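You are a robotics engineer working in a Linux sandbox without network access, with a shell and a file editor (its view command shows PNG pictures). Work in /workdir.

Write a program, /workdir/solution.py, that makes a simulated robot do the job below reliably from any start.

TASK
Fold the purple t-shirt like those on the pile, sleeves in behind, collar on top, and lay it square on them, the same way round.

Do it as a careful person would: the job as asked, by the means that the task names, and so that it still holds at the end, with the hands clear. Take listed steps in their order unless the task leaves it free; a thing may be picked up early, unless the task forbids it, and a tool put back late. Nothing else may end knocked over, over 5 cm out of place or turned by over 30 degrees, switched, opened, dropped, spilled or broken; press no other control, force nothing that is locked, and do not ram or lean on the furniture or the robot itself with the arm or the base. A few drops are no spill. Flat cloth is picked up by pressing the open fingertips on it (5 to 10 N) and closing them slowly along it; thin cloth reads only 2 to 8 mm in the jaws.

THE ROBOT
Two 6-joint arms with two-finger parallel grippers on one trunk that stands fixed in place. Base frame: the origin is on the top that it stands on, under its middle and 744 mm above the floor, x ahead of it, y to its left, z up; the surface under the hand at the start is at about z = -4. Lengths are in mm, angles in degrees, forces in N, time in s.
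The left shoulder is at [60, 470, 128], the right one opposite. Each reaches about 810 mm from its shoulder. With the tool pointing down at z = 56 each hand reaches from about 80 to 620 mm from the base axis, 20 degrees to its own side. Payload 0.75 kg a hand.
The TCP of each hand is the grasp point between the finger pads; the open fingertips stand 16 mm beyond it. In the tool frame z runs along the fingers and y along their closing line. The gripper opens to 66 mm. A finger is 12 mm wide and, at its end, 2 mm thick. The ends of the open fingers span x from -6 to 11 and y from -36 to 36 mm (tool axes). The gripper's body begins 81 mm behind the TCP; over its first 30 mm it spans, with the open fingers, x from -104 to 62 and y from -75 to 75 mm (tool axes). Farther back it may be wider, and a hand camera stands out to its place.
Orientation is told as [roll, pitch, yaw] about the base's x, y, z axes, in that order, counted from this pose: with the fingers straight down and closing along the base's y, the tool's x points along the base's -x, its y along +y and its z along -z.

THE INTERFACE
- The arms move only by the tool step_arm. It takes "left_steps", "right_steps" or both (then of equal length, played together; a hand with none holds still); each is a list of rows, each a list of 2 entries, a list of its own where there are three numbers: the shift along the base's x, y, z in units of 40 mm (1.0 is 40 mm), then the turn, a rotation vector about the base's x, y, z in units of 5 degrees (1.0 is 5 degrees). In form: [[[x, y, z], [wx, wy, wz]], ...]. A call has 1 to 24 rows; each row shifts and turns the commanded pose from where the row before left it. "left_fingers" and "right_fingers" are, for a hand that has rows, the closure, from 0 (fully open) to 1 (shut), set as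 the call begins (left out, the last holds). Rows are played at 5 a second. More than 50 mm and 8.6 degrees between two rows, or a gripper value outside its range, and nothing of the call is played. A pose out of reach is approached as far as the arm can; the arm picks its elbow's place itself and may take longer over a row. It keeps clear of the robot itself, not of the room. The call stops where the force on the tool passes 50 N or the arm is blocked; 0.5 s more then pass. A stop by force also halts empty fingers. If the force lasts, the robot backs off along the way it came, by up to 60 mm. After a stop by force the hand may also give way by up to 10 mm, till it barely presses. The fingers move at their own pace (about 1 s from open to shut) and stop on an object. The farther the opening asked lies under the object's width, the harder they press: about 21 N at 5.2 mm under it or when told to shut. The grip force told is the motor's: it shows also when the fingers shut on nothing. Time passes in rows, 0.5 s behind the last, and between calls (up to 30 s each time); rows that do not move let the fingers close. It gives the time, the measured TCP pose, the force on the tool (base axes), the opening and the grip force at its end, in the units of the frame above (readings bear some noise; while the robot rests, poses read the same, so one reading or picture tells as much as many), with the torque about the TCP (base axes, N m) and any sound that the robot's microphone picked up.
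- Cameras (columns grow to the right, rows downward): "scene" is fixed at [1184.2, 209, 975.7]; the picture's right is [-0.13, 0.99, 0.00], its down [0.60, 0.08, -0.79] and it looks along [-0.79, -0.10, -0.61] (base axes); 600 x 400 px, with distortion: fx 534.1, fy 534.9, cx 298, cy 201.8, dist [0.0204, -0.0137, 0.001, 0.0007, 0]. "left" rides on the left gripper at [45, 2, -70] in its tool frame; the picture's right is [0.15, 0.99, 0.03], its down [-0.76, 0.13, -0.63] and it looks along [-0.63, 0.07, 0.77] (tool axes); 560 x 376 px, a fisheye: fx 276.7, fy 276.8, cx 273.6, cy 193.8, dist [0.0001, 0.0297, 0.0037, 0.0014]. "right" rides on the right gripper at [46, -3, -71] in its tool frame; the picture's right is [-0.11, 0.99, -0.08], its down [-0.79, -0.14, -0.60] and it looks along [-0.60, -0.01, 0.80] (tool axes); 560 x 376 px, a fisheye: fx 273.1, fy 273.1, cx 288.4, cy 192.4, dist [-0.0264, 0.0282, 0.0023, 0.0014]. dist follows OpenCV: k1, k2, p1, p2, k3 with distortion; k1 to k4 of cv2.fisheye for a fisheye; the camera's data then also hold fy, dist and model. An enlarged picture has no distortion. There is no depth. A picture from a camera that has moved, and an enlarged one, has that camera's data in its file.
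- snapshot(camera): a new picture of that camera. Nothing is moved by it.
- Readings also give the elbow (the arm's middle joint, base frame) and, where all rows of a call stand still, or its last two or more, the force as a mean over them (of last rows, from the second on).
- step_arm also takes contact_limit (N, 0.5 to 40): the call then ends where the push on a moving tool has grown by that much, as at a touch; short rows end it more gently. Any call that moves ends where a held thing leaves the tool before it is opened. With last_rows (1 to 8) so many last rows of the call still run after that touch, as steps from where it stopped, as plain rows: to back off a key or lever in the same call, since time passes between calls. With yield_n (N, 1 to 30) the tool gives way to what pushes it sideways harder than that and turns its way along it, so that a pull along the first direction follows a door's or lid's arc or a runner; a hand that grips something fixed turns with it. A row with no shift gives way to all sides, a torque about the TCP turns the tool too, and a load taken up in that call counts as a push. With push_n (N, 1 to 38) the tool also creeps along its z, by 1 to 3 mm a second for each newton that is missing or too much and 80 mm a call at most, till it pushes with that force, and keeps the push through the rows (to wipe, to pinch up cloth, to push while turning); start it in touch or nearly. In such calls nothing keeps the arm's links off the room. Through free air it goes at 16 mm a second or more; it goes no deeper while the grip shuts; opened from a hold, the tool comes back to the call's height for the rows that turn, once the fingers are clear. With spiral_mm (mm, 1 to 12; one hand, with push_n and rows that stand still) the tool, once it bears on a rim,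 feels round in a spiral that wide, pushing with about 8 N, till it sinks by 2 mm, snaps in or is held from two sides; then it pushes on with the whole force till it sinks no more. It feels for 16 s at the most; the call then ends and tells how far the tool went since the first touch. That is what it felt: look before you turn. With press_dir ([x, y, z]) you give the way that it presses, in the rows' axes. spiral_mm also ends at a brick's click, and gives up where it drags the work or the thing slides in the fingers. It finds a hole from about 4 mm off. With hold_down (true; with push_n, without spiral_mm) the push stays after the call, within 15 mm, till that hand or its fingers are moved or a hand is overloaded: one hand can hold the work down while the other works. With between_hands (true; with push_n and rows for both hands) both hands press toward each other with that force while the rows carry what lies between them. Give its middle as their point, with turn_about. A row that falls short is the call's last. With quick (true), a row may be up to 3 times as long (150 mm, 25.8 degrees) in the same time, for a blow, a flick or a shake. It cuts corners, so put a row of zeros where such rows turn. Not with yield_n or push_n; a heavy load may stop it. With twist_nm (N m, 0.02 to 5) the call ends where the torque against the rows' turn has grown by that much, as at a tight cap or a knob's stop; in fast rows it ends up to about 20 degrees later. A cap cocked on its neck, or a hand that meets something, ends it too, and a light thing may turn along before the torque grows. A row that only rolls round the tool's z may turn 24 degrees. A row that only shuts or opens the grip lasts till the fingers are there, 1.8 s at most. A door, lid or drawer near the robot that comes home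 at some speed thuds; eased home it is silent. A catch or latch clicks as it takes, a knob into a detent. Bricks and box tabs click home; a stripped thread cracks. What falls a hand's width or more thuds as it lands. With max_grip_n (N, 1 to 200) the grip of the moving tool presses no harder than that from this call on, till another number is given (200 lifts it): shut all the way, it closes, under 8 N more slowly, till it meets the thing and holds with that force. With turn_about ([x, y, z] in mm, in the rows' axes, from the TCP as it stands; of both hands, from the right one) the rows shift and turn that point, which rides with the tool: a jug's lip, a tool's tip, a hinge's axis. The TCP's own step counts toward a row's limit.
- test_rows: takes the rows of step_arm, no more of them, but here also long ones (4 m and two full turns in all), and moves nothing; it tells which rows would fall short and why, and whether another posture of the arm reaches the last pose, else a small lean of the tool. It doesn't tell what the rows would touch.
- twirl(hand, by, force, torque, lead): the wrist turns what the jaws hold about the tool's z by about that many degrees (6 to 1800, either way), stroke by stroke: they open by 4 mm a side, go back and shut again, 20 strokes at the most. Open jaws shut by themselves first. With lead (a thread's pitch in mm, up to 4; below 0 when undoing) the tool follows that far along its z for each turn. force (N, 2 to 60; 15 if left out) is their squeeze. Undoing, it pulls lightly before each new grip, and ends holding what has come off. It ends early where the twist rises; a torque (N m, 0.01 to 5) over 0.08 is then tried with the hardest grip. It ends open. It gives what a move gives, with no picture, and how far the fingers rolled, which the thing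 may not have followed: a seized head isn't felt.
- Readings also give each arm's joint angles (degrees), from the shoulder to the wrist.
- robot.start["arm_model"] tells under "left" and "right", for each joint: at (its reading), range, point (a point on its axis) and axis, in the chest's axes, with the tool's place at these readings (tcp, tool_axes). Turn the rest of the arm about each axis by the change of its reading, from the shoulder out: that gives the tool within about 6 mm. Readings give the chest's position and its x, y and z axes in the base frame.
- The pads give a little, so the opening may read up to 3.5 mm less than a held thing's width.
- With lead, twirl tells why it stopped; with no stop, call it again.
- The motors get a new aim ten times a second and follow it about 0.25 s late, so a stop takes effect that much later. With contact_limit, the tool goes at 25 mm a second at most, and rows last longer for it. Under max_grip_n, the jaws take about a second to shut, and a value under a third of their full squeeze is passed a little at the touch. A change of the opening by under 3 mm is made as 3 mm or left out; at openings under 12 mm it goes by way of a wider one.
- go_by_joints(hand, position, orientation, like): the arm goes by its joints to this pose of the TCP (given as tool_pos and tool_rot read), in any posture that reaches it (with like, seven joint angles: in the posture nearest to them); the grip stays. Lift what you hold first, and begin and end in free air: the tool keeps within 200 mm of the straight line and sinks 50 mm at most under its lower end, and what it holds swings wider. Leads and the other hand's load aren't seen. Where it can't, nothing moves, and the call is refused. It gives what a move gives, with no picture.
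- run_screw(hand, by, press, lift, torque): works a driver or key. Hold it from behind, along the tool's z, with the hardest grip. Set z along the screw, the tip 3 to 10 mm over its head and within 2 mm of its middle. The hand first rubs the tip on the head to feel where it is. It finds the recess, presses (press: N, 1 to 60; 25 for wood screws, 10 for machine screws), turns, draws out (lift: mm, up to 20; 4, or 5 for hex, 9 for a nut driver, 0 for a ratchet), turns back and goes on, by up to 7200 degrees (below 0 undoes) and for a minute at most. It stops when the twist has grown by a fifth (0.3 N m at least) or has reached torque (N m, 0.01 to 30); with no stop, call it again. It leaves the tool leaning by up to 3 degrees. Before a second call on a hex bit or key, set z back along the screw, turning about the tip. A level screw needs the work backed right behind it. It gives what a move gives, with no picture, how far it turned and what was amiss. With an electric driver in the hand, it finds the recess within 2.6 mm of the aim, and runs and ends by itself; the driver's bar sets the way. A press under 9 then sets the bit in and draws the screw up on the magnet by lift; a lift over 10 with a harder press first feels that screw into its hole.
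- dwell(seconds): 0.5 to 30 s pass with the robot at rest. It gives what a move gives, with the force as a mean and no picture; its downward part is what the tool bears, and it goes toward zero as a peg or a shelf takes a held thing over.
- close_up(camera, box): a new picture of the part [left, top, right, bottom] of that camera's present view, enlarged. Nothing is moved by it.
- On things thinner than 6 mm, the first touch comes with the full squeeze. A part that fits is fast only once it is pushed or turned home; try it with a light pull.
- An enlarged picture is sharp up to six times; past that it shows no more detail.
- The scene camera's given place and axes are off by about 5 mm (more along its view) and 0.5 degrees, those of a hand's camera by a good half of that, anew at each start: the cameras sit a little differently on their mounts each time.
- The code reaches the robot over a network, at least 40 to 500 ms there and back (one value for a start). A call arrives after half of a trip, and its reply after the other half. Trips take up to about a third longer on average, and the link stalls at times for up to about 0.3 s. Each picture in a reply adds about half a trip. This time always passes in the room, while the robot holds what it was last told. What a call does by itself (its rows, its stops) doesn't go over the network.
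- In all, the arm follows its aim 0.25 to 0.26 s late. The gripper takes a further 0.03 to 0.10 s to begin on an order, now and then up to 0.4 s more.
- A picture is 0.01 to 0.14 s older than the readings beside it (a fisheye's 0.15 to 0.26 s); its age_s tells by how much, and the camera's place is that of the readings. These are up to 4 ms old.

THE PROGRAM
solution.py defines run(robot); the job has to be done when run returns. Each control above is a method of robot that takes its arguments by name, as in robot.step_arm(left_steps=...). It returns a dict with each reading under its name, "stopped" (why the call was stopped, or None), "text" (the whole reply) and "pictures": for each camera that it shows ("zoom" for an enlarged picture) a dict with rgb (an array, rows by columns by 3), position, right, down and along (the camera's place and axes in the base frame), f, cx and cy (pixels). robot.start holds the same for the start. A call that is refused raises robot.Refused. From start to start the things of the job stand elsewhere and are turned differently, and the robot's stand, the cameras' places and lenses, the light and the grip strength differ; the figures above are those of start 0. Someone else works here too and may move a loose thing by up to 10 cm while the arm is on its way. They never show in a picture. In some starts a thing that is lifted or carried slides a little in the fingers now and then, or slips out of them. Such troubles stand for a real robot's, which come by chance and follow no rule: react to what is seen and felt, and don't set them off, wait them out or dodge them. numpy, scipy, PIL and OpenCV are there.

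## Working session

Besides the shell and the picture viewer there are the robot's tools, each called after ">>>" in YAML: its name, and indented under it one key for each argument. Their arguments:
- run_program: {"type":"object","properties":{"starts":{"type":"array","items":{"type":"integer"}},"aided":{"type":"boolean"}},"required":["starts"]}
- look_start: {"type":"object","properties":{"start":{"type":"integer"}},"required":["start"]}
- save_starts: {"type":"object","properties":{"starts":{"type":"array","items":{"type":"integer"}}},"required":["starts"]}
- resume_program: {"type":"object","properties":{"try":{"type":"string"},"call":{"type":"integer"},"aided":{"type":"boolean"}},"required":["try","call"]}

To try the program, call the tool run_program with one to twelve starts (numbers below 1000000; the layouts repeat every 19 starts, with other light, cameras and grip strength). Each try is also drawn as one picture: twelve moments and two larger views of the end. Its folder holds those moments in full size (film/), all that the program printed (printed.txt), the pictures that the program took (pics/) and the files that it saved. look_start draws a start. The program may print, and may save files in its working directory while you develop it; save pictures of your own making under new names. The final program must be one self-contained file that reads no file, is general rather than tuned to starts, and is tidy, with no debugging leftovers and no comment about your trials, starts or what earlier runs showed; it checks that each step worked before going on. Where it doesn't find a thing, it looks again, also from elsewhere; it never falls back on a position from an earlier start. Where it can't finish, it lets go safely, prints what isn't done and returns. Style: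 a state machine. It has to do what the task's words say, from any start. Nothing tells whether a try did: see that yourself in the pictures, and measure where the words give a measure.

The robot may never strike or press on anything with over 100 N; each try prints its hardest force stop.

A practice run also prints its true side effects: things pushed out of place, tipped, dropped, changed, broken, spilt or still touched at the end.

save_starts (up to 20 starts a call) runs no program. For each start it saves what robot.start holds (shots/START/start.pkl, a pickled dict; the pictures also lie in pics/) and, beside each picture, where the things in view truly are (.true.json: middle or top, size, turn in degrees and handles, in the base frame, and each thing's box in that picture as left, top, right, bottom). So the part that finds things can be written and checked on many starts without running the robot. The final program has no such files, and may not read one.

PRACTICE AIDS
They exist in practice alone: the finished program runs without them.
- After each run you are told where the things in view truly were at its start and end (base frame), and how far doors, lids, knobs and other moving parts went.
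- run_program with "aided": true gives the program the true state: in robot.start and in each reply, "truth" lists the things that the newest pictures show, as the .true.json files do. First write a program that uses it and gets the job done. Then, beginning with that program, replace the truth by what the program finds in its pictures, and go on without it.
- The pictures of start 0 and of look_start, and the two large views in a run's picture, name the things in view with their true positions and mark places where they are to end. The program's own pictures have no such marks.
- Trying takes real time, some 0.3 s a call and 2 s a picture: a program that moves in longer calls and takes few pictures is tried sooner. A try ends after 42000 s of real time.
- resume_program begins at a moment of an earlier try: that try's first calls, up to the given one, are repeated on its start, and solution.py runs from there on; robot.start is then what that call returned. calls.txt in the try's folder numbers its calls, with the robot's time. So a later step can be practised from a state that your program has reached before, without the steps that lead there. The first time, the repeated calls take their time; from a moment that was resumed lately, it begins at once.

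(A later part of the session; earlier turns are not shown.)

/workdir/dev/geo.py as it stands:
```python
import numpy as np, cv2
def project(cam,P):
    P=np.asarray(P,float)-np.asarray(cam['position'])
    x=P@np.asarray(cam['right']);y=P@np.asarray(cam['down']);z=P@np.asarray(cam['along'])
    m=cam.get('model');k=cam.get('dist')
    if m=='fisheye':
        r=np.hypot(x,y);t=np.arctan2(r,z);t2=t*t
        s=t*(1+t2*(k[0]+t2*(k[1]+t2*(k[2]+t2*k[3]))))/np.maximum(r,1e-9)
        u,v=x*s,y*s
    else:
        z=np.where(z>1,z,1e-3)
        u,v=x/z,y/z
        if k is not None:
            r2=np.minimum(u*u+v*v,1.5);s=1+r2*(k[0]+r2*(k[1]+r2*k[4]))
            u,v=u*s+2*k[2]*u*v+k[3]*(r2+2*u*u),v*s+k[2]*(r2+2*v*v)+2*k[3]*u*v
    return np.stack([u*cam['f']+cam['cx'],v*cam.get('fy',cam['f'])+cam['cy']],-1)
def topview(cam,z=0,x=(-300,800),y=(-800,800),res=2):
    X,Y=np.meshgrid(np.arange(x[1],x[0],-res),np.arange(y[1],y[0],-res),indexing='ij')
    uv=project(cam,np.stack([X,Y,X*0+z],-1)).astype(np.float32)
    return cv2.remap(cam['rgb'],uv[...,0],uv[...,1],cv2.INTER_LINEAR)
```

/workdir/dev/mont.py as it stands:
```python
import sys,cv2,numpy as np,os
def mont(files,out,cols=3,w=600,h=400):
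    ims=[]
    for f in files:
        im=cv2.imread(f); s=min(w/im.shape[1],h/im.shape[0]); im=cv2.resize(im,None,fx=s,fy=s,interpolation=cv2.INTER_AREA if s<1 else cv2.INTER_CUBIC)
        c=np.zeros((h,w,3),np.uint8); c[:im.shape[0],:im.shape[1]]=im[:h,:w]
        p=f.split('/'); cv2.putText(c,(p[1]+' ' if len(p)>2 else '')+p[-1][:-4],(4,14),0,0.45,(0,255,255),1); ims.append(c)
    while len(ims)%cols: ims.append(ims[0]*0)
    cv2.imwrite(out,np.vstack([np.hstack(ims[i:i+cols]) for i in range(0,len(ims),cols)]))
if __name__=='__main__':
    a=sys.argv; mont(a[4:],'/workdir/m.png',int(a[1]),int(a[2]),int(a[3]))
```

>>> run_program:
  starts: [0,6,12,18]
  aided: true

```text
start 0: the program ran to its end; ended at 108 s after 109 calls; force stops 0; side effects: none; picture: runs/004_start0/film.png
truly, at the start (base frame, mm): purple t-shirt middle [264.0, -166.0, 21.0], its own corners (two of the hem, then the upper outer ends) [[248.0, -156.0, -3.0], [271.0, -219.0, -3.0], [286.0, -258.0, 1.0], [213.0, -81.0, -4.0]], the middle of its top edge [243.0, -279.0, -3.0], 24% lying open; folded t-shirt middle [264.0, 314.0, 27.0], turned 81.0 degrees; folded t-shirt middle [255.0, 316.0, 6.0], turned 78.0 degrees
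truly, at the end (base frame, mm): purple t-shirt middle [264.0, -166.0, 21.0], its own corners (two of the hem, then the upper outer ends) [[248.0, -156.0, -3.0], [271.0, -219.0, -3.0], [286.0, -258.0, 1.0], [213.0, -81.0, -4.0]], the middle of its top edge [243.0, -279.0, -3.0], 24% lying open; folded t-shirt middle [264.0, 314.0, 27.0], turned 81.0 degrees; folded t-shirt middle [255.0, 316.0, 6.0], turned 78.0 degrees
72.8, -136.8]
     truth [264.0, -166.0, 21.0] [[248.0, -156.0, -3.0], [271.0, -219.0, -3.0], [286.0, -258.0, 1.0], [213.0, -81.0, -4.0]] [243.0, -279.0, -3.0] 0.24 69.0 {}
go wall 70 t 87.5 
     right [ 296.8 -353.2   82.5] err [ -3.2 -53.2 -37.5] [-5.1 13.  -9.9] F [-0.6, 0.0, -0.5] gap 65.9 0.1 [24.8, -1.2, 0.0, 121.8, 2.0, 73.1, -106.1]
     truth [264.0, -166.0, 21.0] [[248.0, -156.0, -3.0], [271.0, -219.0, -3.0], [286.0, -258.0, 1.0], [213.0, -81.0, -4.0]] [243.0, -279.0, -3.0] 0.24 69.0 {}
go wall 72 t 90.6 
     right [ 200.4 -305.    85.1] err [  0.4 -55.  -34.9] [  5.3  11.7 -10.4] F [3.7, 2.5, -0.6] gap 65.9 0.2 [38.6, -16.7, 0.0, 137.2, 13.1, 64.9, -47.2]
     truth [264.0, -166.0, 21.0] [[248.0, -156.0, -3.0], [271.0, -219.0, -3.0], [286.0, -258.0, 1.0], [213.0, -81.0, -4.0]] [243.0, -279.0, -3.0] 0.24 69.0 {}
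go wall 79 t 93.8 
     right [ 200.1 -157.4   84.9] err [  0.1 -57.4 -35.1] [ -6.6  11.2 -11.1] F [-2.7, -5.0, -0.2] gap 65.9 0.1 [61.4, 9.7, 0.0, 106.9, 7.9, 74.1, -80.4]
     truth [264.0, -166.0, 21.0] [[248.0, -156.0, -3.0], [271.0, -219.0, -3.0], [286.0, -258.0, 1.0], [213.0, -81.0, -4.0]] [243.0, -279.0, -3.0] 0.24 68.0 {}
go wall 92 t 97.3 
     right [ 199.5 -154.9   85.3] err [ -0.5 -54.9 -34.7] [-13.3   0.7 -11. ] F [-1.1, -3.9, 0.9] gap 65.9 0.1 [67.9, 11.6, 0.0, 104.1, -3.2, 77.2, -130.0]
     truth [264.0, -166.0, 21.0] [[248.0, -156.0, -3.0], [271.0, -219.0, -3.0], [286.0, -258.0, 1.0], [213.0, -81.0, -4.0]] [243.0, -279.0, -3.0] 0.24 69.0 {}
go wall 94 t 100.5 
     right [ 261.6 -247.   284.6] err [  1.6 -47.  -45.4] [ -8.1  11.9 -10.2] F [-0.5, 0.5, -2.8] gap 65.9 0.0 [45.3, -1.4, 0.0, 82.1, 4.3, 113.1, -93.4]
     truth [264.0, -166.0, 21.0] [[248.0, -156.0, -3.0], [271.0, -219.0, -3.0], [286.0, -258.0, 1.0], [213.0, -81.0, -4.0]] [243.0, -279.0, -3.0] 0.24 69.0 {}
go wall 97 t 103.8 
     right [ 262.9 -248.5  290.5] err [  2.9 -48.5 -39.5] [  5.   11.9 -10.1] F [4.0, 3.7, 3.4] gap 65.9 0.0 [39.7, -7.7, 0.0, 87.7, 12.2, 104.6, -37.6]
     truth [264.0, -166.0, 21.0] [[248.0, -156.0, -3.0], [271.0, -219.0, -3.0], [286.0, -258.0, 1.0], [213.0, -81.0, -4.0]] [243.0, -279.0, -3.0] 0.24 69.0 {}
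go wall 99 t 107.9 
     right [ 295.  -611.3  293.8] err [ -5.  -51.3 -36.2] [11.1 -5.5 -9.9] F [-2.1, 3.3, -3.4] gap 65.9 0.0 [-39.8, -14.6, 0.0, 93.9, 12.4, 102.2, -27.4]
     truth [264.0, -166.0, 21.0] [[248.0, -156.0, -3.0], [271.0, -219.0, -3.0], [286.0, -258.0, 1.0], [213.0, -81.0, -4.0]] [243.0, -279.0, -3.0] 0.24 69.0 {}

start 6: the program ran to its end; ended at 84 s after 109 calls; force stops 0; side effects: none; picture: runs/004_start6/film.png
truly, at the start (base frame, mm): purple t-shirt middle [210.0, 207.0, 23.0], its own corners (two of the hem, then the upper outer ends) [[228.0, 201.0, -2.0], [192.0, 257.0, -2.0], [169.0, 292.0, 2.0], [279.0, 136.0, -2.0]], the middle of its top edge [206.0, 322.0, -2.0], 24% lying open; folded t-shirt middle [288.0, -322.0, 28.0], turned -68.0 degrees; folded t-shirt middle [296.0, -309.0, 7.0], turned -71.0 degrees
truly, at the end (base frame, mm): purple t-shirt middle [212.0, 188.0, 21.0], its own corners (two of the hem, then the upper outer ends) [[228.0, 195.0, -2.0], [195.0, 250.0, -2.0], [177.0, 285.0, 4.0], [285.0, 118.0, -2.0]], the middle of its top edge [232.0, 305.0, -1.0], 24% lying open; folded t-shirt middle [288.0, -322.0, 28.0], turned -68.0 degrees; folded t-shirt middle [296.0, -309.0, 7.0], turned -71.0 degrees
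.9 0.1 [29.8, 0.1, 0.0, 121.2, -5.2, 73.4, -135.4]
     truth [212.0, 188.0, 21.0] [[228.0, 195.0, -2.0], [195.0, 250.0, -2.0], [177.0, 285.0, 4.0], [285.0, 118.0, -2.0]] [232.0, 305.0, -1.0] 0.24 67.0 {}
go wall 92 t 67.9 
     right [ 297.4 -356.5   77.9] err [ -2.6 -56.5 -42.1] [ -5.1  14.5 -12. ] F [-0.4, 0.0, -1.2] gap 65.9 0.0 [23.6, 0.0, 0.0, 121.7, 2.7, 73.4, -105.5]
     truth [212.0, 188.0, 21.0] [[228.0, 195.0, -2.0], [195.0, 250.0, -2.0], [177.0, 285.0, 4.0], [285.0, 118.0, -2.0]] [232.0, 305.0, -1.0] 0.24 67.0 {}
go wall 94 t 70.3 
     right [ 199.9 -307.5   78.5] err [ -0.1 -57.5 -41.5] [  6.6  12.9 -12.3] F [4.1, 2.1, 0.2] gap 65.9 0.1 [36.7, -16.3, 0.0, 138.7, 15.1, 63.5, -48.4]
     truth [212.0, 188.0, 21.0] [[228.0, 195.0, -2.0], [195.0, 250.0, -2.0], [177.0, 285.0, 4.0], [285.0, 118.0, -2.0]] [232.0, 305.0, -1.0] 0.24 67.0 {}
go wall 96 t 72.9 
     right [ 199.4 -158.8   80.1] err [ -0.6 -58.8 -39.9] [ -6.8  12.8 -13.4] F [-2.0, -4.8, -0.9] gap 65.9 0.1 [60.6, 10.3, 0.0, 107.3, 9.4, 73.9, -79.5]
     truth [212.0, 188.0, 21.0] [[228.0, 195.0, -2.0], [195.0, 250.0, -2.0], [177.0, 285.0, 4.0], [285.0, 118.0, -2.0]] [232.0, 305.0, -1.0] 0.24 67.0 {}
go wall 99 t 75.5 
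     right [ 199.3 -157.5   79.8] err [ -0.7 -57.5 -40.2] [-14.7   0.9 -13.3] F [0.5, -0.3, 0.8] gap 65.9 0.0 [67.7, 12.6, 0.0, 104.1, -3.1, 77.7, -128.0]
     truth [212.0, 188.0, 21.0] [[228.0, 195.0, -2.0], [195.0, 250.0, -2.0], [177.0, 285.0, 4.0], [285.0, 118.0, -2.0]] [232.0, 305.0, -1.0] 0.24 67.0 {}
go wall 101 t 78.2 
     right [ 262.9 -251.9  279.6] err [  2.9 -51.9 -50.4] [ -8.1  13.4 -12.5] F [0.0, 1.0, -2.6] gap 65.9 0.0 [43.7, -1.6, 0.0, 83.5, 5.4, 112.8, -92.4]
     truth [212.0, 188.0, 21.0] [[228.0, 195.0, -2.0], [195.0, 250.0, -2.0], [177.0, 285.0, 4.0], [285.0, 118.0, -2.0]] [232.0, 305.0, -1.0] 0.24 67.0 {}
go wall 103 t 80.8 
     right [ 262.9 -253.2  284.8] err [  2.9 -53.2 -45.2] [  6.3  12.7 -12.4] F [3.3, 3.7, 2.4] gap 65.9 0.0 [38.0, -8.8, 0.0, 90.2, 13.7, 103.1, -37.1]
     truth [212.0, 188.0, 21.0] [[228.0, 195.0, -2.0], [195.0, 250.0, -2.0], [177.0, 285.0, 4.0], [285.0, 118.0, -2.0]] [232.0, 305.0, -1.0] 0.24 67.0 {}
go wall 105 t 84.2 
     right [ 296.5 -611.4  288.1] err [ -3.5 -51.4 -41.9] [ 12.1  -6.7 -12.1] F [-3.5, 2.7, -2.6] gap 65.9 0.0 [-40.8, -14.9, 0.0, 95.5, 14.0, 100.6, -26.2]
     truth [212.0, 188.0, 21.0] [[228.0, 195.0, -2.0], [195.0, 250.0, -2.0], [177.0, 285.0, 4.0], [285.0, 118.0, -2.0]] [232.0, 305.0, -1.0] 0.24 67.0 {}

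start 12: the program ran to its end; ended at 86 s after 109 calls; force stops 0; side effects: none; picture: runs/004_start12/film.png
truly, at the start (base frame, mm): purple t-shirt middle [118.0, -214.0, 17.0], its own corners (two of the hem, then the upper outer ends) [[99.0, -213.0, -7.0], [150.0, -256.0, -7.0], [183.0, -283.0, -3.0], [31.0, -166.0, -8.0]], the middle of its top edge [157.0, -322.0, -7.0], 24% lying open; folded t-shirt middle [115.0, 228.0, 23.0], turned 95.0 degrees; folded t-shirt middle [103.0, 221.0, 2.0], turned 92.0 degrees
truly, at the end (base frame, mm): purple t-shirt middle [118.0, -214.0, 17.0], its own corners (two of the hem, then the upper outer ends) [[99.0, -213.0, -7.0], [150.0, -256.0, -7.0], [183.0, -283.0, -3.0], [31.0, -166.0, -8.0]], the middle of its top edge [157.0, -322.0, -7.0], 24% lying open
 -4.2, 71.1, -137.1]
     truth [118.0, -214.0, 17.0] [[99.0, -213.0, -7.0], [150.0, -256.0, -7.0], [183.0, -283.0, -3.0], [31.0, -166.0, -8.0]] [157.0, -322.0, -7.0] 0.24 65.0 {}
go wall 63 t 69.3 
     right [ 297.  -344.2   79.7] err [ -3.  -44.2 -40.3] [-4.4 12.1 -9.8] F [3.0, 1.6, -1.8] gap 66.0 0.0 [26.1, -0.9, 0.0, 121.9, 2.6, 71.6, -105.1]
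     truth [118.0, -214.0, 17.0] [[99.0, -213.0, -7.0], [150.0, -256.0, -7.0], [183.0, -283.0, -3.0], [31.0, -166.0, -8.0]] [157.0, -322.0, -7.0] 0.24 65.0 {}
go wall 65 t 71.8 
     right [ 200.3 -294.8   83.3] err [  0.3 -44.8 -36.7] [  4.9  10.2 -10.1] F [2.9, 3.4, 0.3] gap 66.0 0.0 [41.7, -15.8, 0.0, 136.6, 12.1, 63.1, -44.1]
     truth [118.0, -214.0, 17.0] [[99.0, -213.0, -7.0], [150.0, -256.0, -7.0], [183.0, -283.0, -3.0], [31.0, -166.0, -8.0]] [157.0, -322.0, -7.0] 0.24 65.0 {}
go wall 68 t 74.5 
     right [ 199.4 -147.2   83.8] err [ -0.6 -47.2 -36.2] [ -5.6  10.3 -11. ] F [-2.5, -3.9, -0.5] gap 66.0 0.0 [62.4, 10.4, 0.0, 105.9, 7.7, 72.9, -79.4]
     truth [118.0, -214.0, 17.0] [[99.0, -213.0, -7.0], [150.0, -256.0, -7.0], [183.0, -283.0, -3.0], [31.0, -166.0, -8.0]] [157.0, -322.0, -7.0] 0.24 65.0 {}
go wall 70 t 77.2 
     right [ 198.7 -145.9   83.7] err [ -1.3 -45.9 -36.3] [-12.   1. -11.] F [-1.0, -2.2, 0.4] gap 66.0 0.0 [68.2, 12.3, 0.0, 103.2, -2.5, 76.2, -129.9]
     truth [118.0, -214.0, 17.0] [[99.0, -213.0, -7.0], [150.0, -256.0, -7.0], [183.0, -283.0, -3.0], [31.0, -166.0, -8.0]] [157.0, -322.0, -7.0] 0.24 65.0 {}
go wall 72 t 80.0 
     right [ 259.9 -240.1  284. ] err [ -0.1 -40.1 -46. ] [ -7.   11.  -10.1] F [0.7, -0.1, -2.3] gap 66.0 0.1 [46.3, -1.6, 0.0, 82.2, 4.5, 111.7, -92.4]
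     truth [118.0, -214.0, 17.0] [[99.0, -213.0, -7.0], [150.0, -256.0, -7.0], [183.0, -283.0, -3.0], [31.0, -166.0, -8.0]] [157.0, -322.0, -7.0] 0.24 65.0 {}
go wall 74 t 82.7 
     right [ 262.6 -240.3  288.8] err [  2.6 -40.3 -41.2] [  4.5  10.6 -10. ] F [2.9, 3.7, 2.7] gap 66.0 0.0 [41.5, -7.0, 0.0, 87.1, 11.1, 103.8, -36.1]
     truth [118.0, -214.0, 17.0] [[99.0, -213.0, -7.0], [150.0, -256.0, -7.0], [183.0, -283.0, -3.0], [31.0, -166.0, -8.0]] [157.0, -322.0, -7.0] 0.24 65.0 {}
go wall 77 t 86.2 
     right [ 297.2 -598.4  294.9] err [ -2.8 -38.4 -35.1] [10.1 -5.1 -9.9] F [-2.5, 1.5, -2.9] gap 66.0 0.1 [-36.8, -15.7, 0.0, 94.6, 11.5, 101.9, -24.6]
     truth [118.0, -214.0, 17.0] [[99.0, -213.0, -7.0], [150.0, -256.0, -7.0], [183.0, -283.0, -3.0], [31.0, -166.0, -8.0]] [157.0, -322.0, -7.0] 0.24 65.0 {}

start 18: the program ran to its end; ended at 97 s after 109 calls; force stops 0; side effects: none; picture: runs/004_start18/film.png
truly, at the start (base frame, mm): purple t-shirt middle [223.0, -172.0, 21.0], its own corners (two of the hem, then the upper outer ends) [[205.0, -166.0, -3.0], [242.0, -222.0, -3.0], [266.0, -257.0, 1.0], [153.0, -103.0, -4.0]], the middle of its top edge [230.0, -287.0, -3.0], 24% lying open; folded t-shirt middle [200.0, 238.0, 27.0], turned 64.0 degrees; folded t-shirt middle [191.0, 234.0, 5.0], turned 61.0 degrees
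truly, at the end (base frame, mm): purple t-shirt middle [223.0, -172.0, 21.0], its own corners (two of the hem, then the upper outer ends) [[205.0, -166.0, -3.0], [242.0, -222.0, -3.0], [266.0, -256.0, 1.0], [153.0, -103.0, -4.0]], the middle of its top edge [230.0, -287.0, -3.0], 24% lying open
1.6, -137.0]
     truth [223.0, -172.0, 21.0] [[205.0, -166.0, -3.0], [242.0, -222.0, -3.0], [266.0, -257.0, 1.0], [153.0, -103.0, -4.0]] [230.0, -287.0, -3.0] 0.24 68.0 {}
go wall 67 t 78.7 
     right [ 295.9 -343.3   81. ] err [ -4.1 -43.3 -39. ] [-4.5 11.8 -9.2] F [1.2, 1.1, -2.1] gap 65.9 0.1 [26.5, -1.3, 0.0, 122.1, 2.4, 71.7, -105.2]
     truth [223.0, -172.0, 21.0] [[205.0, -166.0, -3.0], [242.0, -222.0, -3.0], [266.0, -257.0, 1.0], [153.0, -103.0, -4.0]] [230.0, -287.0, -3.0] 0.24 68.0 {}
go wall 69 t 81.5 
     right [ 199.8 -294.6   84.3] err [ -0.2 -44.6 -35.7] [  4.7  10.  -10. ] F [4.0, 2.9, -0.3] gap 65.9 0.0 [42.1, -16.0, 0.0, 136.5, 11.7, 63.4, -43.5]
     truth [223.0, -172.0, 21.0] [[205.0, -166.0, -3.0], [242.0, -222.0, -3.0], [266.0, -257.0, 1.0], [153.0, -103.0, -4.0]] [230.0, -287.0, -3.0] 0.24 68.0 {}
go wall 77 t 84.4 
     right [ 198.1 -146.5   85. ] err [ -1.9 -46.5 -35. ] [ -5.3   9.8 -10.6] F [-1.8, -4.4, -1.0] gap 65.9 0.1 [62.9, 10.1, 0.0, 106.1, 7.4, 72.6, -79.2]
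     truth [223.0, -172.0, 21.0] [[205.0, -166.0, -3.0], [242.0, -222.0, -3.0], [266.0, -256.0, 1.0], [153.0, -103.0, -4.0]] [230.0, -287.0, -3.0] 0.24 69.0 {}
go wall 87 t 87.3 
     right [ 198.1 -145.6   84.9] err [ -1.9 -45.6 -35.1] [-11.6   0.7 -10.9] F [-1.4, -4.8, -0.2] gap 65.9 0.1 [68.4, 12.0, 0.0, 103.4, -2.7, 75.9, -129.8]
     truth [223.0, -172.0, 21.0] [[205.0, -166.0, -3.0], [242.0, -222.0, -3.0], [266.0, -256.0, 1.0], [153.0, -103.0, -4.0]] [230.0, -287.0, -3.0] 0.24 69.0 {}
go wall 90 t 90.4 
     right [ 261.3 -239.2  285.8] err [  1.3 -39.2 -44.2] [-7.  11.1 -9.7] F [-0.6, -0.9, -4.1] gap 65.9 0.0 [46.1, -1.2, 0.0, 81.4, 4.6, 112.1, -92.9]
     truth [223.0, -172.0, 21.0] [[205.0, -166.0, -3.0], [242.0, -222.0, -3.0], [266.0, -256.0, 1.0], [153.0, -103.0, -4.0]] [230.0, -287.0, -3.0] 0.24 69.0 {}
go wall 92 t 93.3 
     right [ 262.1 -239.4  289.5] err [  2.1 -39.4 -40.5] [ 4.3 10.5 -9.6] F [3.0, 3.8, 3.6] gap 65.9 0.1 [41.9, -6.9, 0.0, 86.8, 10.8, 103.9, -36.2]
     truth [223.0, -172.0, 21.0] [[205.0, -166.0, -3.0], [242.0, -222.0, -3.0], [266.0, -256.0, 1.0], [153.0, -103.0, -4.0]] [230.0, -287.0, -3.0] 0.24 69.0 {}
go wall 94 t 97.1 
     right [ 295.5 -598.4  295.2] err [ -4.5 -38.4 -34.8] [ 9.5 -5.  -9.3] F [-4.1, 2.5, -4.0] gap 65.9 0.1 [-36.6, -16.1, 0.0, 94.8, 11.0, 101.9, -25.0]
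     truth [223.0, -172.0, 21.0] [[205.0, -166.0, -3.0], [242.0, -222.0, -3.0], [266.0, -256.0, 1.0], [153.0, -103.0, -4.0]] [230.0, -287.0, -3.0] 0.24 69.0 {}
```

```bash
cd /workdir; ls -l --time-style=full-iso runs/*/solution.py runs/*/printed.txt; grep -v truth runs/*_start6/printed.txt | cut -c1-220
```

```text
-rw-r--r-- 1 agent agent  6272 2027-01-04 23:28:07.316734326 +0000 runs/002_start0/printed.txt
-rw-r--r-- 1 agent agent  1762 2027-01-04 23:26:41.102154405 +0000 runs/002_start0/solution.py
-rw-r--r-- 1 agent agent 14226 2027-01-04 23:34:36.129857800 +0000 runs/004_start0/printed.txt
-rw-r--r-- 1 agent agent  4604 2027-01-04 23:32:55.770562423 +0000 runs/004_start0/solution.py
-rw-r--r-- 1 agent agent 14180 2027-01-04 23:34:14.041856993 +0000 runs/004_start12/printed.txt
-rw-r--r-- 1 agent agent  4604 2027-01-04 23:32:56.059038315 +0000 runs/004_start12/solution.py
-rw-r--r-- 1 agent agent 14229 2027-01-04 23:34:31.205857620 +0000 runs/004_start18/printed.txt
-rw-r--r-- 1 agent agent  4604 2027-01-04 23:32:55.921854137 +0000 runs/004_start18/solution.py
-rw-r--r-- 1 agent agent 13975 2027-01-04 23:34:42.383754168 +0000 runs/004_start6/printed.txt
-rw-r--r-- 1 agent agent  4604 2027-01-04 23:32:55.972066231 +0000 runs/004_start6/solution.py
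small wall 1 t 1.0 
     right [ 397.6 -469.9  207.6] err [-1.4  0.3  0.3] [-0.  -0.4 -0. ] F [-4.4, 0.0, -2.7] gap 65.9 0.0 [0.0, -3.9, 0.0, 98.5, 0.0, 85.6, 0.1]
small wall 1 t 1.8 
     right [ 400.8 -470.   211.3] err [-1.2  0.2  1. ] [-0.  -0.5 -0. ] F [-4.0, -0.4, -2.8] gap 65.9 0.0 [0.0, -3.4, 0.0, 97.2, 0.0, 86.3, 0.1]
small wall 2 t 2.6 
     right [ 402.8 -469.9  214.3] err [-2.2  0.3  1. ] [-0.  -0.4 -0. ] F [-5.0, -0.9, -2.6] gap 65.9 0.1 [0.0, -3.0, 0.0, 96.3, 0.0, 86.9, 0.1]
small wall 2 t 3.4 
     right [ 406.7 -469.7  216.9] err [-1.3  0.5  0.6] [-0.  -0.4 -0. ] F [-4.0, 0.0, -2.8] gap 65.9 0.1 [0.0, -2.3, 0.0, 94.9, 0.0, 87.5, 0.1]
small wall 3 t 4.2 
     right [ 405.7 -469.9  215.6] err [0.7 0.3 2.3] [-0.  -0.2 -0. ] F [3.0, -0.4, 3.1] gap 65.9 0.0 [0.0, -2.3, 0.0, 95.2, 0.0, 87.5, 0.1]
small wall 3 t 5.0 
     right [ 403.2 -469.8  209.3] err [ 1.2  0.4 -1. ] [ 0.   0.4 -0. ] F [4.0, 1.0, 1.3] gap 65.9 0.0 [0.0, -2.3, 0.0, 96.4, 0.0, 86.9, 0.1]
small wall 3 t 5.8 
     right [ 401.4 -469.9  203. ] err [ 2.4  0.3 -4.3] [ 0.   0.8 -0. ] F [4.3, 0.6, 1.9] gap 65.9 0.1 [0.0, -2.3, 0.0, 97.6, 0.0, 86.1, 0.1]
small wall 4 t 6.6 
     right [ 397.9 -470.   199.6] err [ 1.9  0.2 -4.7] [ 0.   0.9 -0. ] F [6.0, -0.7, 1.4] gap 65.9 0.1 [0.0, -2.8, 0.0, 98.8, 0.0, 85.5, 0.1]
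go wall 5 t 8.2 
     left [302.9 560.2 323.7] err [ 2.9  0.2 -6.3] [-0.9  1.   0. ] F [0.7, 0.7, -2.6] gap 65.9 0.2 [-20.7, -15.4, 0.0, 87.9, 0.5, 108.8, -20.6]
     right [ 306.  -560.4  323.7] err [ 6.  -0.4 -6.3] [0.4 0.6 0.2] F [0.2, 1.2, -2.5] gap 65.9 0.0 [-20.3, -15.2, 0.0, 87.7, 0.2, 108.3, -20.5]
go wall 7 t 11.6 
     left [259.9 200.7 330.7] err [-0.1  0.7  0.7] [-0.3  0.6  0.4] F [-3.3, 4.5, -4.5] gap 65.9 0.0 [53.0, -1.1, 0.0, 71.4, 0.7, 109.9, -36.4]
go wall 9 t 14.2 
     left [259.7 200.6 330.3] err [-0.3  0.6  0.3] [0.4 1.3 0.2] F [-2.4, 1.8, -1.6] gap 65.9 0.1 [53.0, -0.5, 0.0, 70.7, 0.8, 110.9, -96.6]
go wall 11 t 16.0 
     left [263.  148.7 449.6] err [ 3.  -1.3 -0.4] [1.  1.5 0.3] F [-3.0, 5.1, -8.1] gap 65.9 0.1 [57.3, 5.7, 0.0, 39.3, 0.9, 111.7, -111.7]
go wall 13 t 17.8 
     left [261.9 119.8 508.5] err [  1.9  19.8 -41.5] [ 5.9 12.9 11.6] F [-1.1, 1.7, -2.8] gap 65.9 0.1 [60.7, 14.7, 0.0, 14.5, -1.5, 112.3, -130.5]
go wall 15 t 19.4 
     left [262.5  84.3 503.3] err [  2.5  34.3 -46.7] [ 8.1 13.5 10.9] F [1.3, -1.2, 1.1] gap 65.9 0.1 [62.9, 17.9, 0.0, 12.9, -1.3, 107.6, -128.4]
go wall 16 t 21.0 
     left [355.5 179.1 498. ] err [  5.5  29.1 -52. ] [ 4.5 15.3 11.7] F [5.1, -5.1, 8.7] gap 65.9 0.1 [45.2, 5.5, 0.0, 35.1, -1.5, 98.4, -135.4]
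go wall 18 t 22.6 
     left [399.6 237.  462.4] err [ -0.4  37.  -37.6] [ 2.3 13.4 12.1] F [0.6, -0.6, 2.8] gap 65.9 0.1 [34.7, 5.7, 0.0, 40.0, -0.4, 101.5, -131.4]
go wall 20 t 24.3 
     left [400.2 140.7 361.7] err [  0.2  40.7 -38.3] [ 4.3 14.4 10.9] F [1.3, -0.7, 3.8] gap 65.9 0.1 [42.7, 15.1, 0.0, 46.1, 3.3, 96.8, -113.5]
go wall 22 t 26.5 
     left [328.6 286.9 152.8] err [ -1.4  36.9 -47.2] [11.2  8.4 13.6] F [4.9, -3.5, 0.6] gap 65.9 0.0 [35.8, 4.4, 0.0, 100.3, -2.5, 89.0, -130.2]
go wall 24 t 28.1 
     left [298.5 337.8  74.9] err [ -1.5  37.8 -45.1] [11.7  8.4 13.6] F [4.5, -2.7, -0.5] gap 65.9 0.0 [31.8, 1.1, 0.0, 120.8, -4.1, 71.9, -132.8]
go wall 26 t 30.1 
     left [297.5 339.3  74.4] err [ -2.5  39.3 -45.6] [ 4.7 13.4 13.1] F [3.8, -2.1, -0.7] gap 65.9 0.1 [26.4, 0.9, 0.0, 121.2, 3.4, 71.8, -102.0]
go wall 29 t 32.5 
     left [200.9 290.4  78. ] err [  0.9  40.4 -42. ] [-6.  11.5 13.5] F [3.8, -2.6, 0.0] gap 65.9 0.0 [41.0, -14.6, 0.0, 137.0, 14.2, 61.7, -42.7]
go wall 45 t 35.2 
     left [198.  142.7  78.6] err [ -2.   42.7 -41.4] [ 6.2 11.6 13.9] F [-2.5, 5.5, -0.9] gap 65.9 0.1 [62.3, 12.0, 0.0, 104.9, 9.0, 73.3, -77.1]
go wall 61 t 37.8 
     left [199.4 140.8  77.6] err [ -0.6  40.8 -42.4] [13.4  1.6 14. ] F [-0.6, 3.0, -0.2] gap 65.9 0.1 [68.1, 14.6, 0.0, 101.3, -2.0, 77.3, -127.3]
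go wall 66 t 40.4 
     left [261.9 235.7 276.5] err [  1.9  35.7 -53.5] [ 7.6 12.4 13.1] F [1.0, 0.3, -3.4] gap 65.9 0.1 [45.9, -0.3, 0.0, 82.3, 5.5, 111.4, -89.6]
go wall 68 t 43.0 
     left [263.5 236.9 283.5] err [  3.5  36.9 -46.5] [-5.8 11.7 13. ] F [3.7, -3.2, 3.7] gap 65.9 0.0 [40.8, -7.0, 0.0, 88.3, 12.8, 102.1, -33.9]
go wall 71 t 46.3 
     left [296.9 594.8 289.5] err [ -3.1  34.8 -40.5] [-11.   -6.2  13. ] F [-2.4, -1.9, -2.6] gap 65.9 0.1 [-37.1, -16.9, 0.0, 97.0, 12.7, 100.0, -21.8]
go wall 72 t 49.4 
     right [ 262.3 -202.8  329.9] err [ 2.3 -2.8 -0.1] [ 0.5  0.2 -0.6] F [-3.0, -4.1, -5.2] gap 65.9 0.1 [52.6, -1.5, 0.0, 72.0, 0.5, 109.3, -36.7]
go wall 75 t 52.0 
     right [ 260.9 -199.9  331.3] err [0.9 0.1 1.3] [ 0.3  1.1 -0.6] F [-2.3, -2.9, -3.8] gap 65.9 0.1 [52.8, -0.6, 0.0, 70.6, 1.0, 110.4, -96.3]
go wall 77 t 54.0 
     right [ 263.5 -149.8  448.4] err [ 3.5  0.2 -1.6] [-0.7  1.4  0. ] F [-2.2, -3.4, -5.6] gap 65.9 0.0 [57.0, 4.7, 0.0, 41.1, 1.2, 110.4, -112.3]
go wall 79 t 55.9 
     right [ 261.8 -119.5  510.4] err [  1.8 -19.5 -39.6] [ -5.6  12.5 -11.2] F [0.0, -2.2, -2.8] gap 65.9 0.2 [60.8, 14.6, 0.0, 14.4, -1.5, 112.0, -130.8]
go wall 80 t 57.1 
     right [264.6 -98.7 501.8] err [  4.6 -48.7 -48.2] [-10.2  13.3 -11.2] F [2.5, 3.1, 3.8] gap 65.9 0.0 [61.7, 14.8, 0.0, 17.9, -1.4, 107.5, -129.9]
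go wall 82 t 58.7 
     right [ 356.2 -194.5  500.3] err [  6.2 -44.5 -49.7] [ -6.2  15.1 -11.9] F [5.4, 4.7, 8.0] gap 65.9 0.0 [43.5, 5.2, 0.0, 34.1, -1.2, 100.8, -137.5]
go wall 84 t 60.3 
     right [ 402.3 -252.8  460.8] err [  2.3 -52.8 -39.2] [ -3.8  13.8 -11.9] F [1.3, 0.3, 2.1] gap 65.9 0.1 [32.3, 5.0, 0.0, 40.8, 0.2, 102.5, -134.0]
go wall 86 t 62.1 
     right [ 399.3 -156.   361.9] err [ -0.7 -56.  -38.1] [ -6.   15.2 -10.3] F [-1.8, -1.8, -1.4] gap 65.9 0.0 [41.3, 14.0, 0.0, 47.2, 3.6, 98.6, -115.5]
go wall 88 t 64.3 
     right [ 333.2 -303.6  157.5] err [  3.2 -53.6 -42.5] [-12.7   8.9 -12.7] F [5.5, 3.6, 1.2] gap 65.9 0.0 [33.9, 4.0, 0.0, 100.1, -4.0, 90.8, -132.9]
go wall 90 t 65.9 
     right [ 299.3 -352.8   79.7] err [ -0.7 -52.8 -40.3] [-12.7   9.  -12.6] F [4.4, 3.0, -1.1] gap 65.9 0.1 [29.8, 0.1, 0.0, 121.2, -5.2, 73.4, -135.4]
go wall 92 t 67.9 
     right [ 297.4 -356.5   77.9] err [ -2.6 -56.5 -42.1] [ -5.1  14.5 -12. ] F [-0.4, 0.0, -1.2] gap 65.9 0.0 [23.6, 0.0, 0.0, 121.7, 2.7, 73.4, -105.5]
go wall 94 t 70.3 
     right [ 199.9 -307.5   78.5] err [ -0.1 -57.5 -41.5] [  6.6  12.9 -12.3] F [4.1, 2.1, 0.2] gap 65.9 0.1 [36.7, -16.3, 0.0, 138.7, 15.1, 63.5, -48.4]
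go wall 96 t 72.9 
     right [ 199.4 -158.8   80.1] err [ -0.6 -58.8 -39.9] [ -6.8  12.8 -13.4] F [-2.0, -4.8, -0.9] gap 65.9 0.1 [60.6, 10.3, 0.0, 107.3, 9.4, 73.9, -79.5]
go wall 99 t 75.5 
     right [ 199.3 -157.5   79.8] err [ -0.7 -57.5 -40.2] [-14.7   0.9 -13.3] F [0.5, -0.3, 0.8] gap 65.9 0.0 [67.7, 12.6, 0.0, 104.1, -3.1, 77.7, -128.0]
go wall 101 t 78.2 
     right [ 262.9 -251.9  279.6] err [  2.9 -51.9 -50.4] [ -8.1  13.4 -12.5] F [0.0, 1.0, -2.6] gap 65.9 0.0 [43.7, -1.6, 0.0, 83.5, 5.4, 112.8, -92.4]
go wall 103 t 80.8 
     right [ 262.9 -253.2  284.8] err [  2.9 -53.2 -45.2] [  6.3  12.7 -12.4] F [3.3, 3.7, 2.4] gap 65.9 0.0 [38.0, -8.8, 0.0, 90.2, 13.7, 103.1, -37.1]
go wall 105 t 84.2 
     right [ 296.5 -611.4  288.1] err [ -3.5 -51.4 -41.9] [ 12.1  -6.7 -12.1] F [-3.5, 2.7, -2.6] gap 65.9 0.0 [-40.8, -14.9, 0.0, 95.5, 14.0, 100.6, -26.2]
```

```bash
cd /workdir && python3 dev/mont.py 4 450 302 $(ls runs/004_start18/pics/*_right.png | tail -16)
```

```text
(no output)
```

View /workdir/m.png

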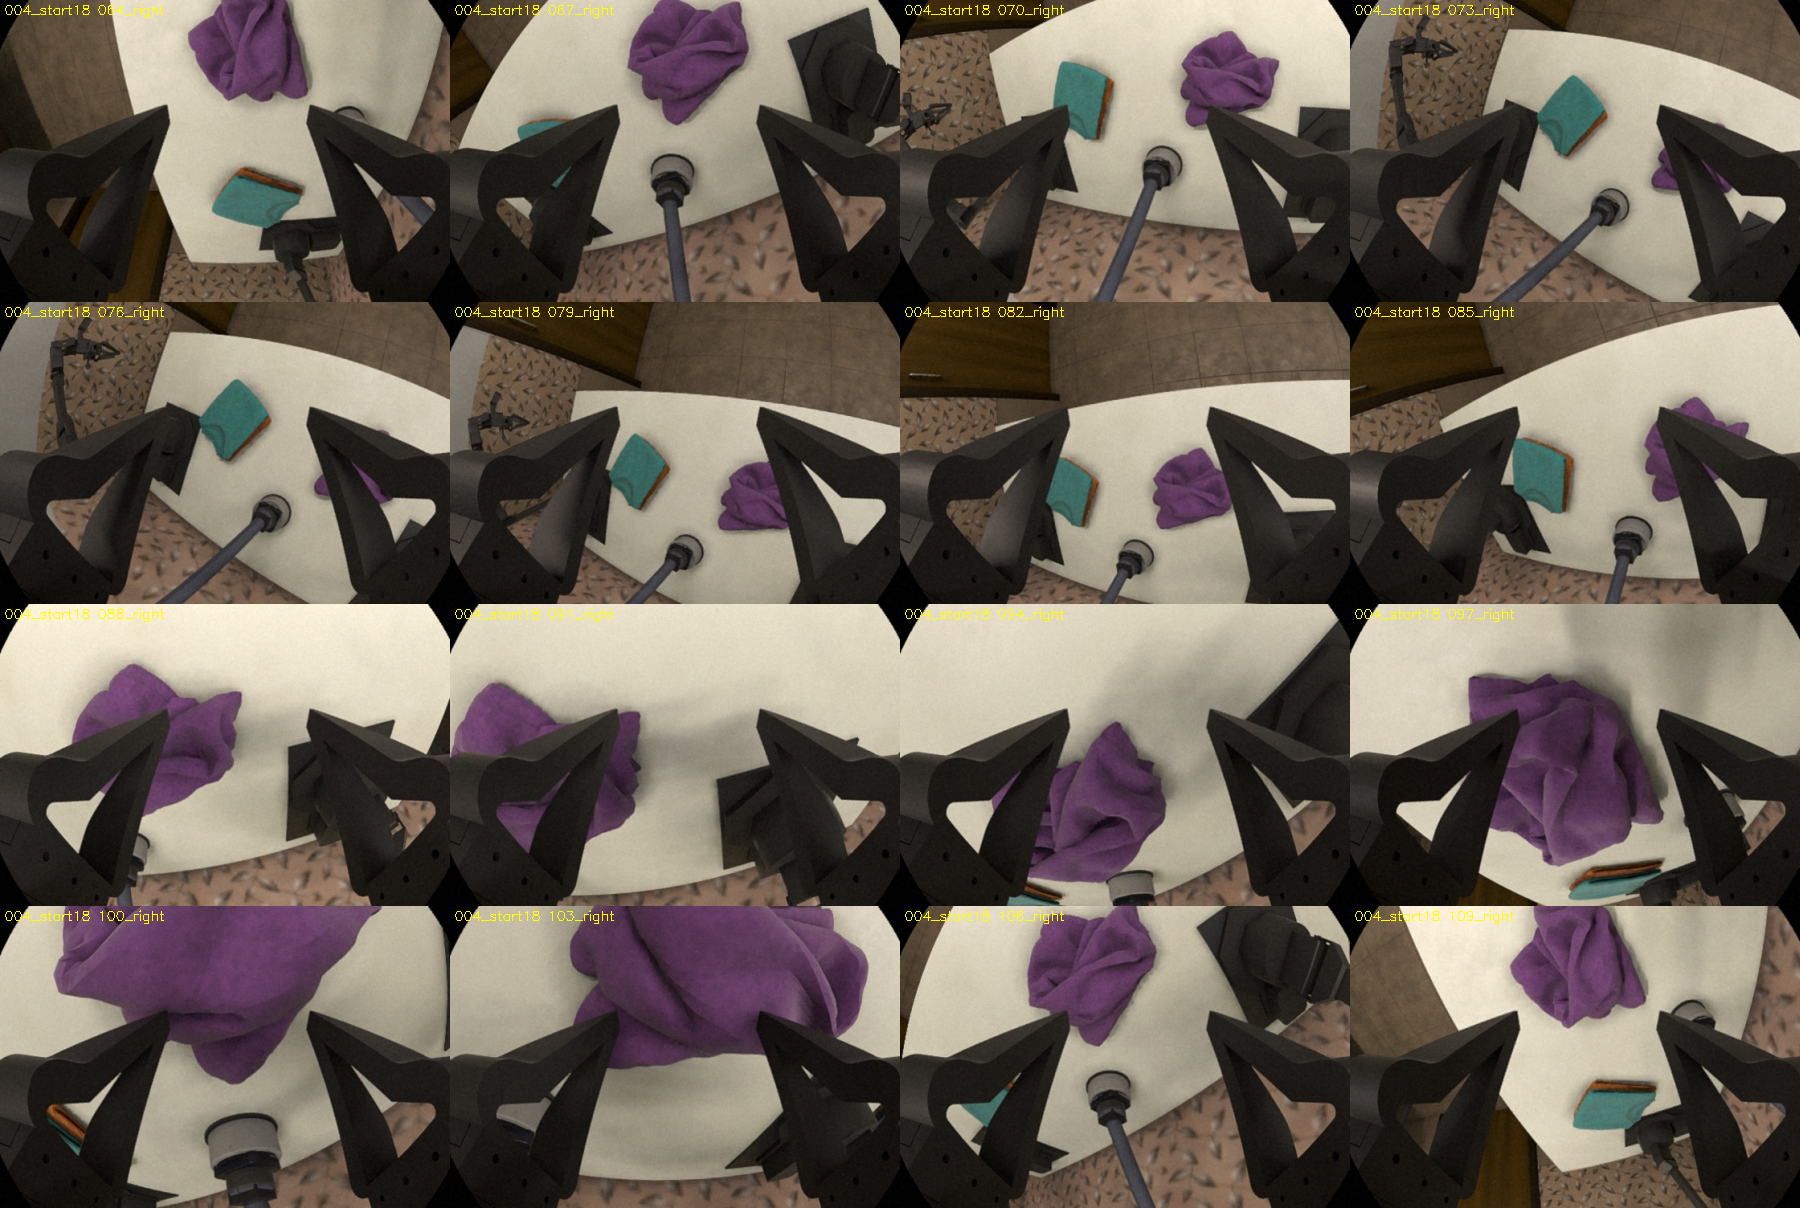

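```bash
cd /workdir && cat > dev/v1.py <<'E'
import sys;sys.path.insert(0,'dev')
from geo import *;import pickle
S=pickle.load(open(sys.argv[1]+'/shots.pkl','rb'))
T=S[0]['truth']
ims=[]
res=3
def px(p): return (int((600-p[1])/res*16),int((600-p[0])/res*16))
for s in [S[1]]+[s for s in S if s['cam']!='scene' and s['position'][2]>200][:23]:
    im=topview(s,0,x=(-200,600),y=(-600,600),res=res)[...,::-1].copy()
    for t in T:
        if 'size' in t:
            a=np.radians(t['yaw']);u=np.array([np.cos(a),np.sin(a)]);v=np.array([-u[1],u[0]]);c=np.array(t['centre'][:2]);z=t['foot_top_z'][1]-3
            P=np.array([c+u*94*i+v*114*j for i,j in((1,1),(1,-1),(-1,-1),(-1,1))]);C=s['position'];P=C[:2]+(P-C[:2])*C[2]/(C[2]-z)
            cv2.polylines(im,[np.array([px(p) for p in P])],True,(0,0,255),1,16,4);break
    for p in T[0]['corners']: cv2.circle(im,px(p),32,(0,255,0),-1,16,4)
    cv2.circle(im,px((0,0)),int(52/res*16),(0,0,255),1,16,4)
    for sd in(1,-1): cv2.polylines(im,[np.array([px((x,y*sd)) for x,y in((165,365),(165,575),(-155,575),(-155,365))])],True,(0,0,255),1,16,4)
    cv2.putText(im,s['cam']+str(s['position'].round()),(4,14),0,.45,(0,255,255));ims.append(im)
while len(ims)%4: ims.append(ims[0]*0)
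cv2.imwrite('m.png',np.vstack([np.hstack(ims[r:r+4]) for r in range(0,len(ims),4)]))
E
python3 dev/v1.py runs/004_start18
```

```text
(no output)
```

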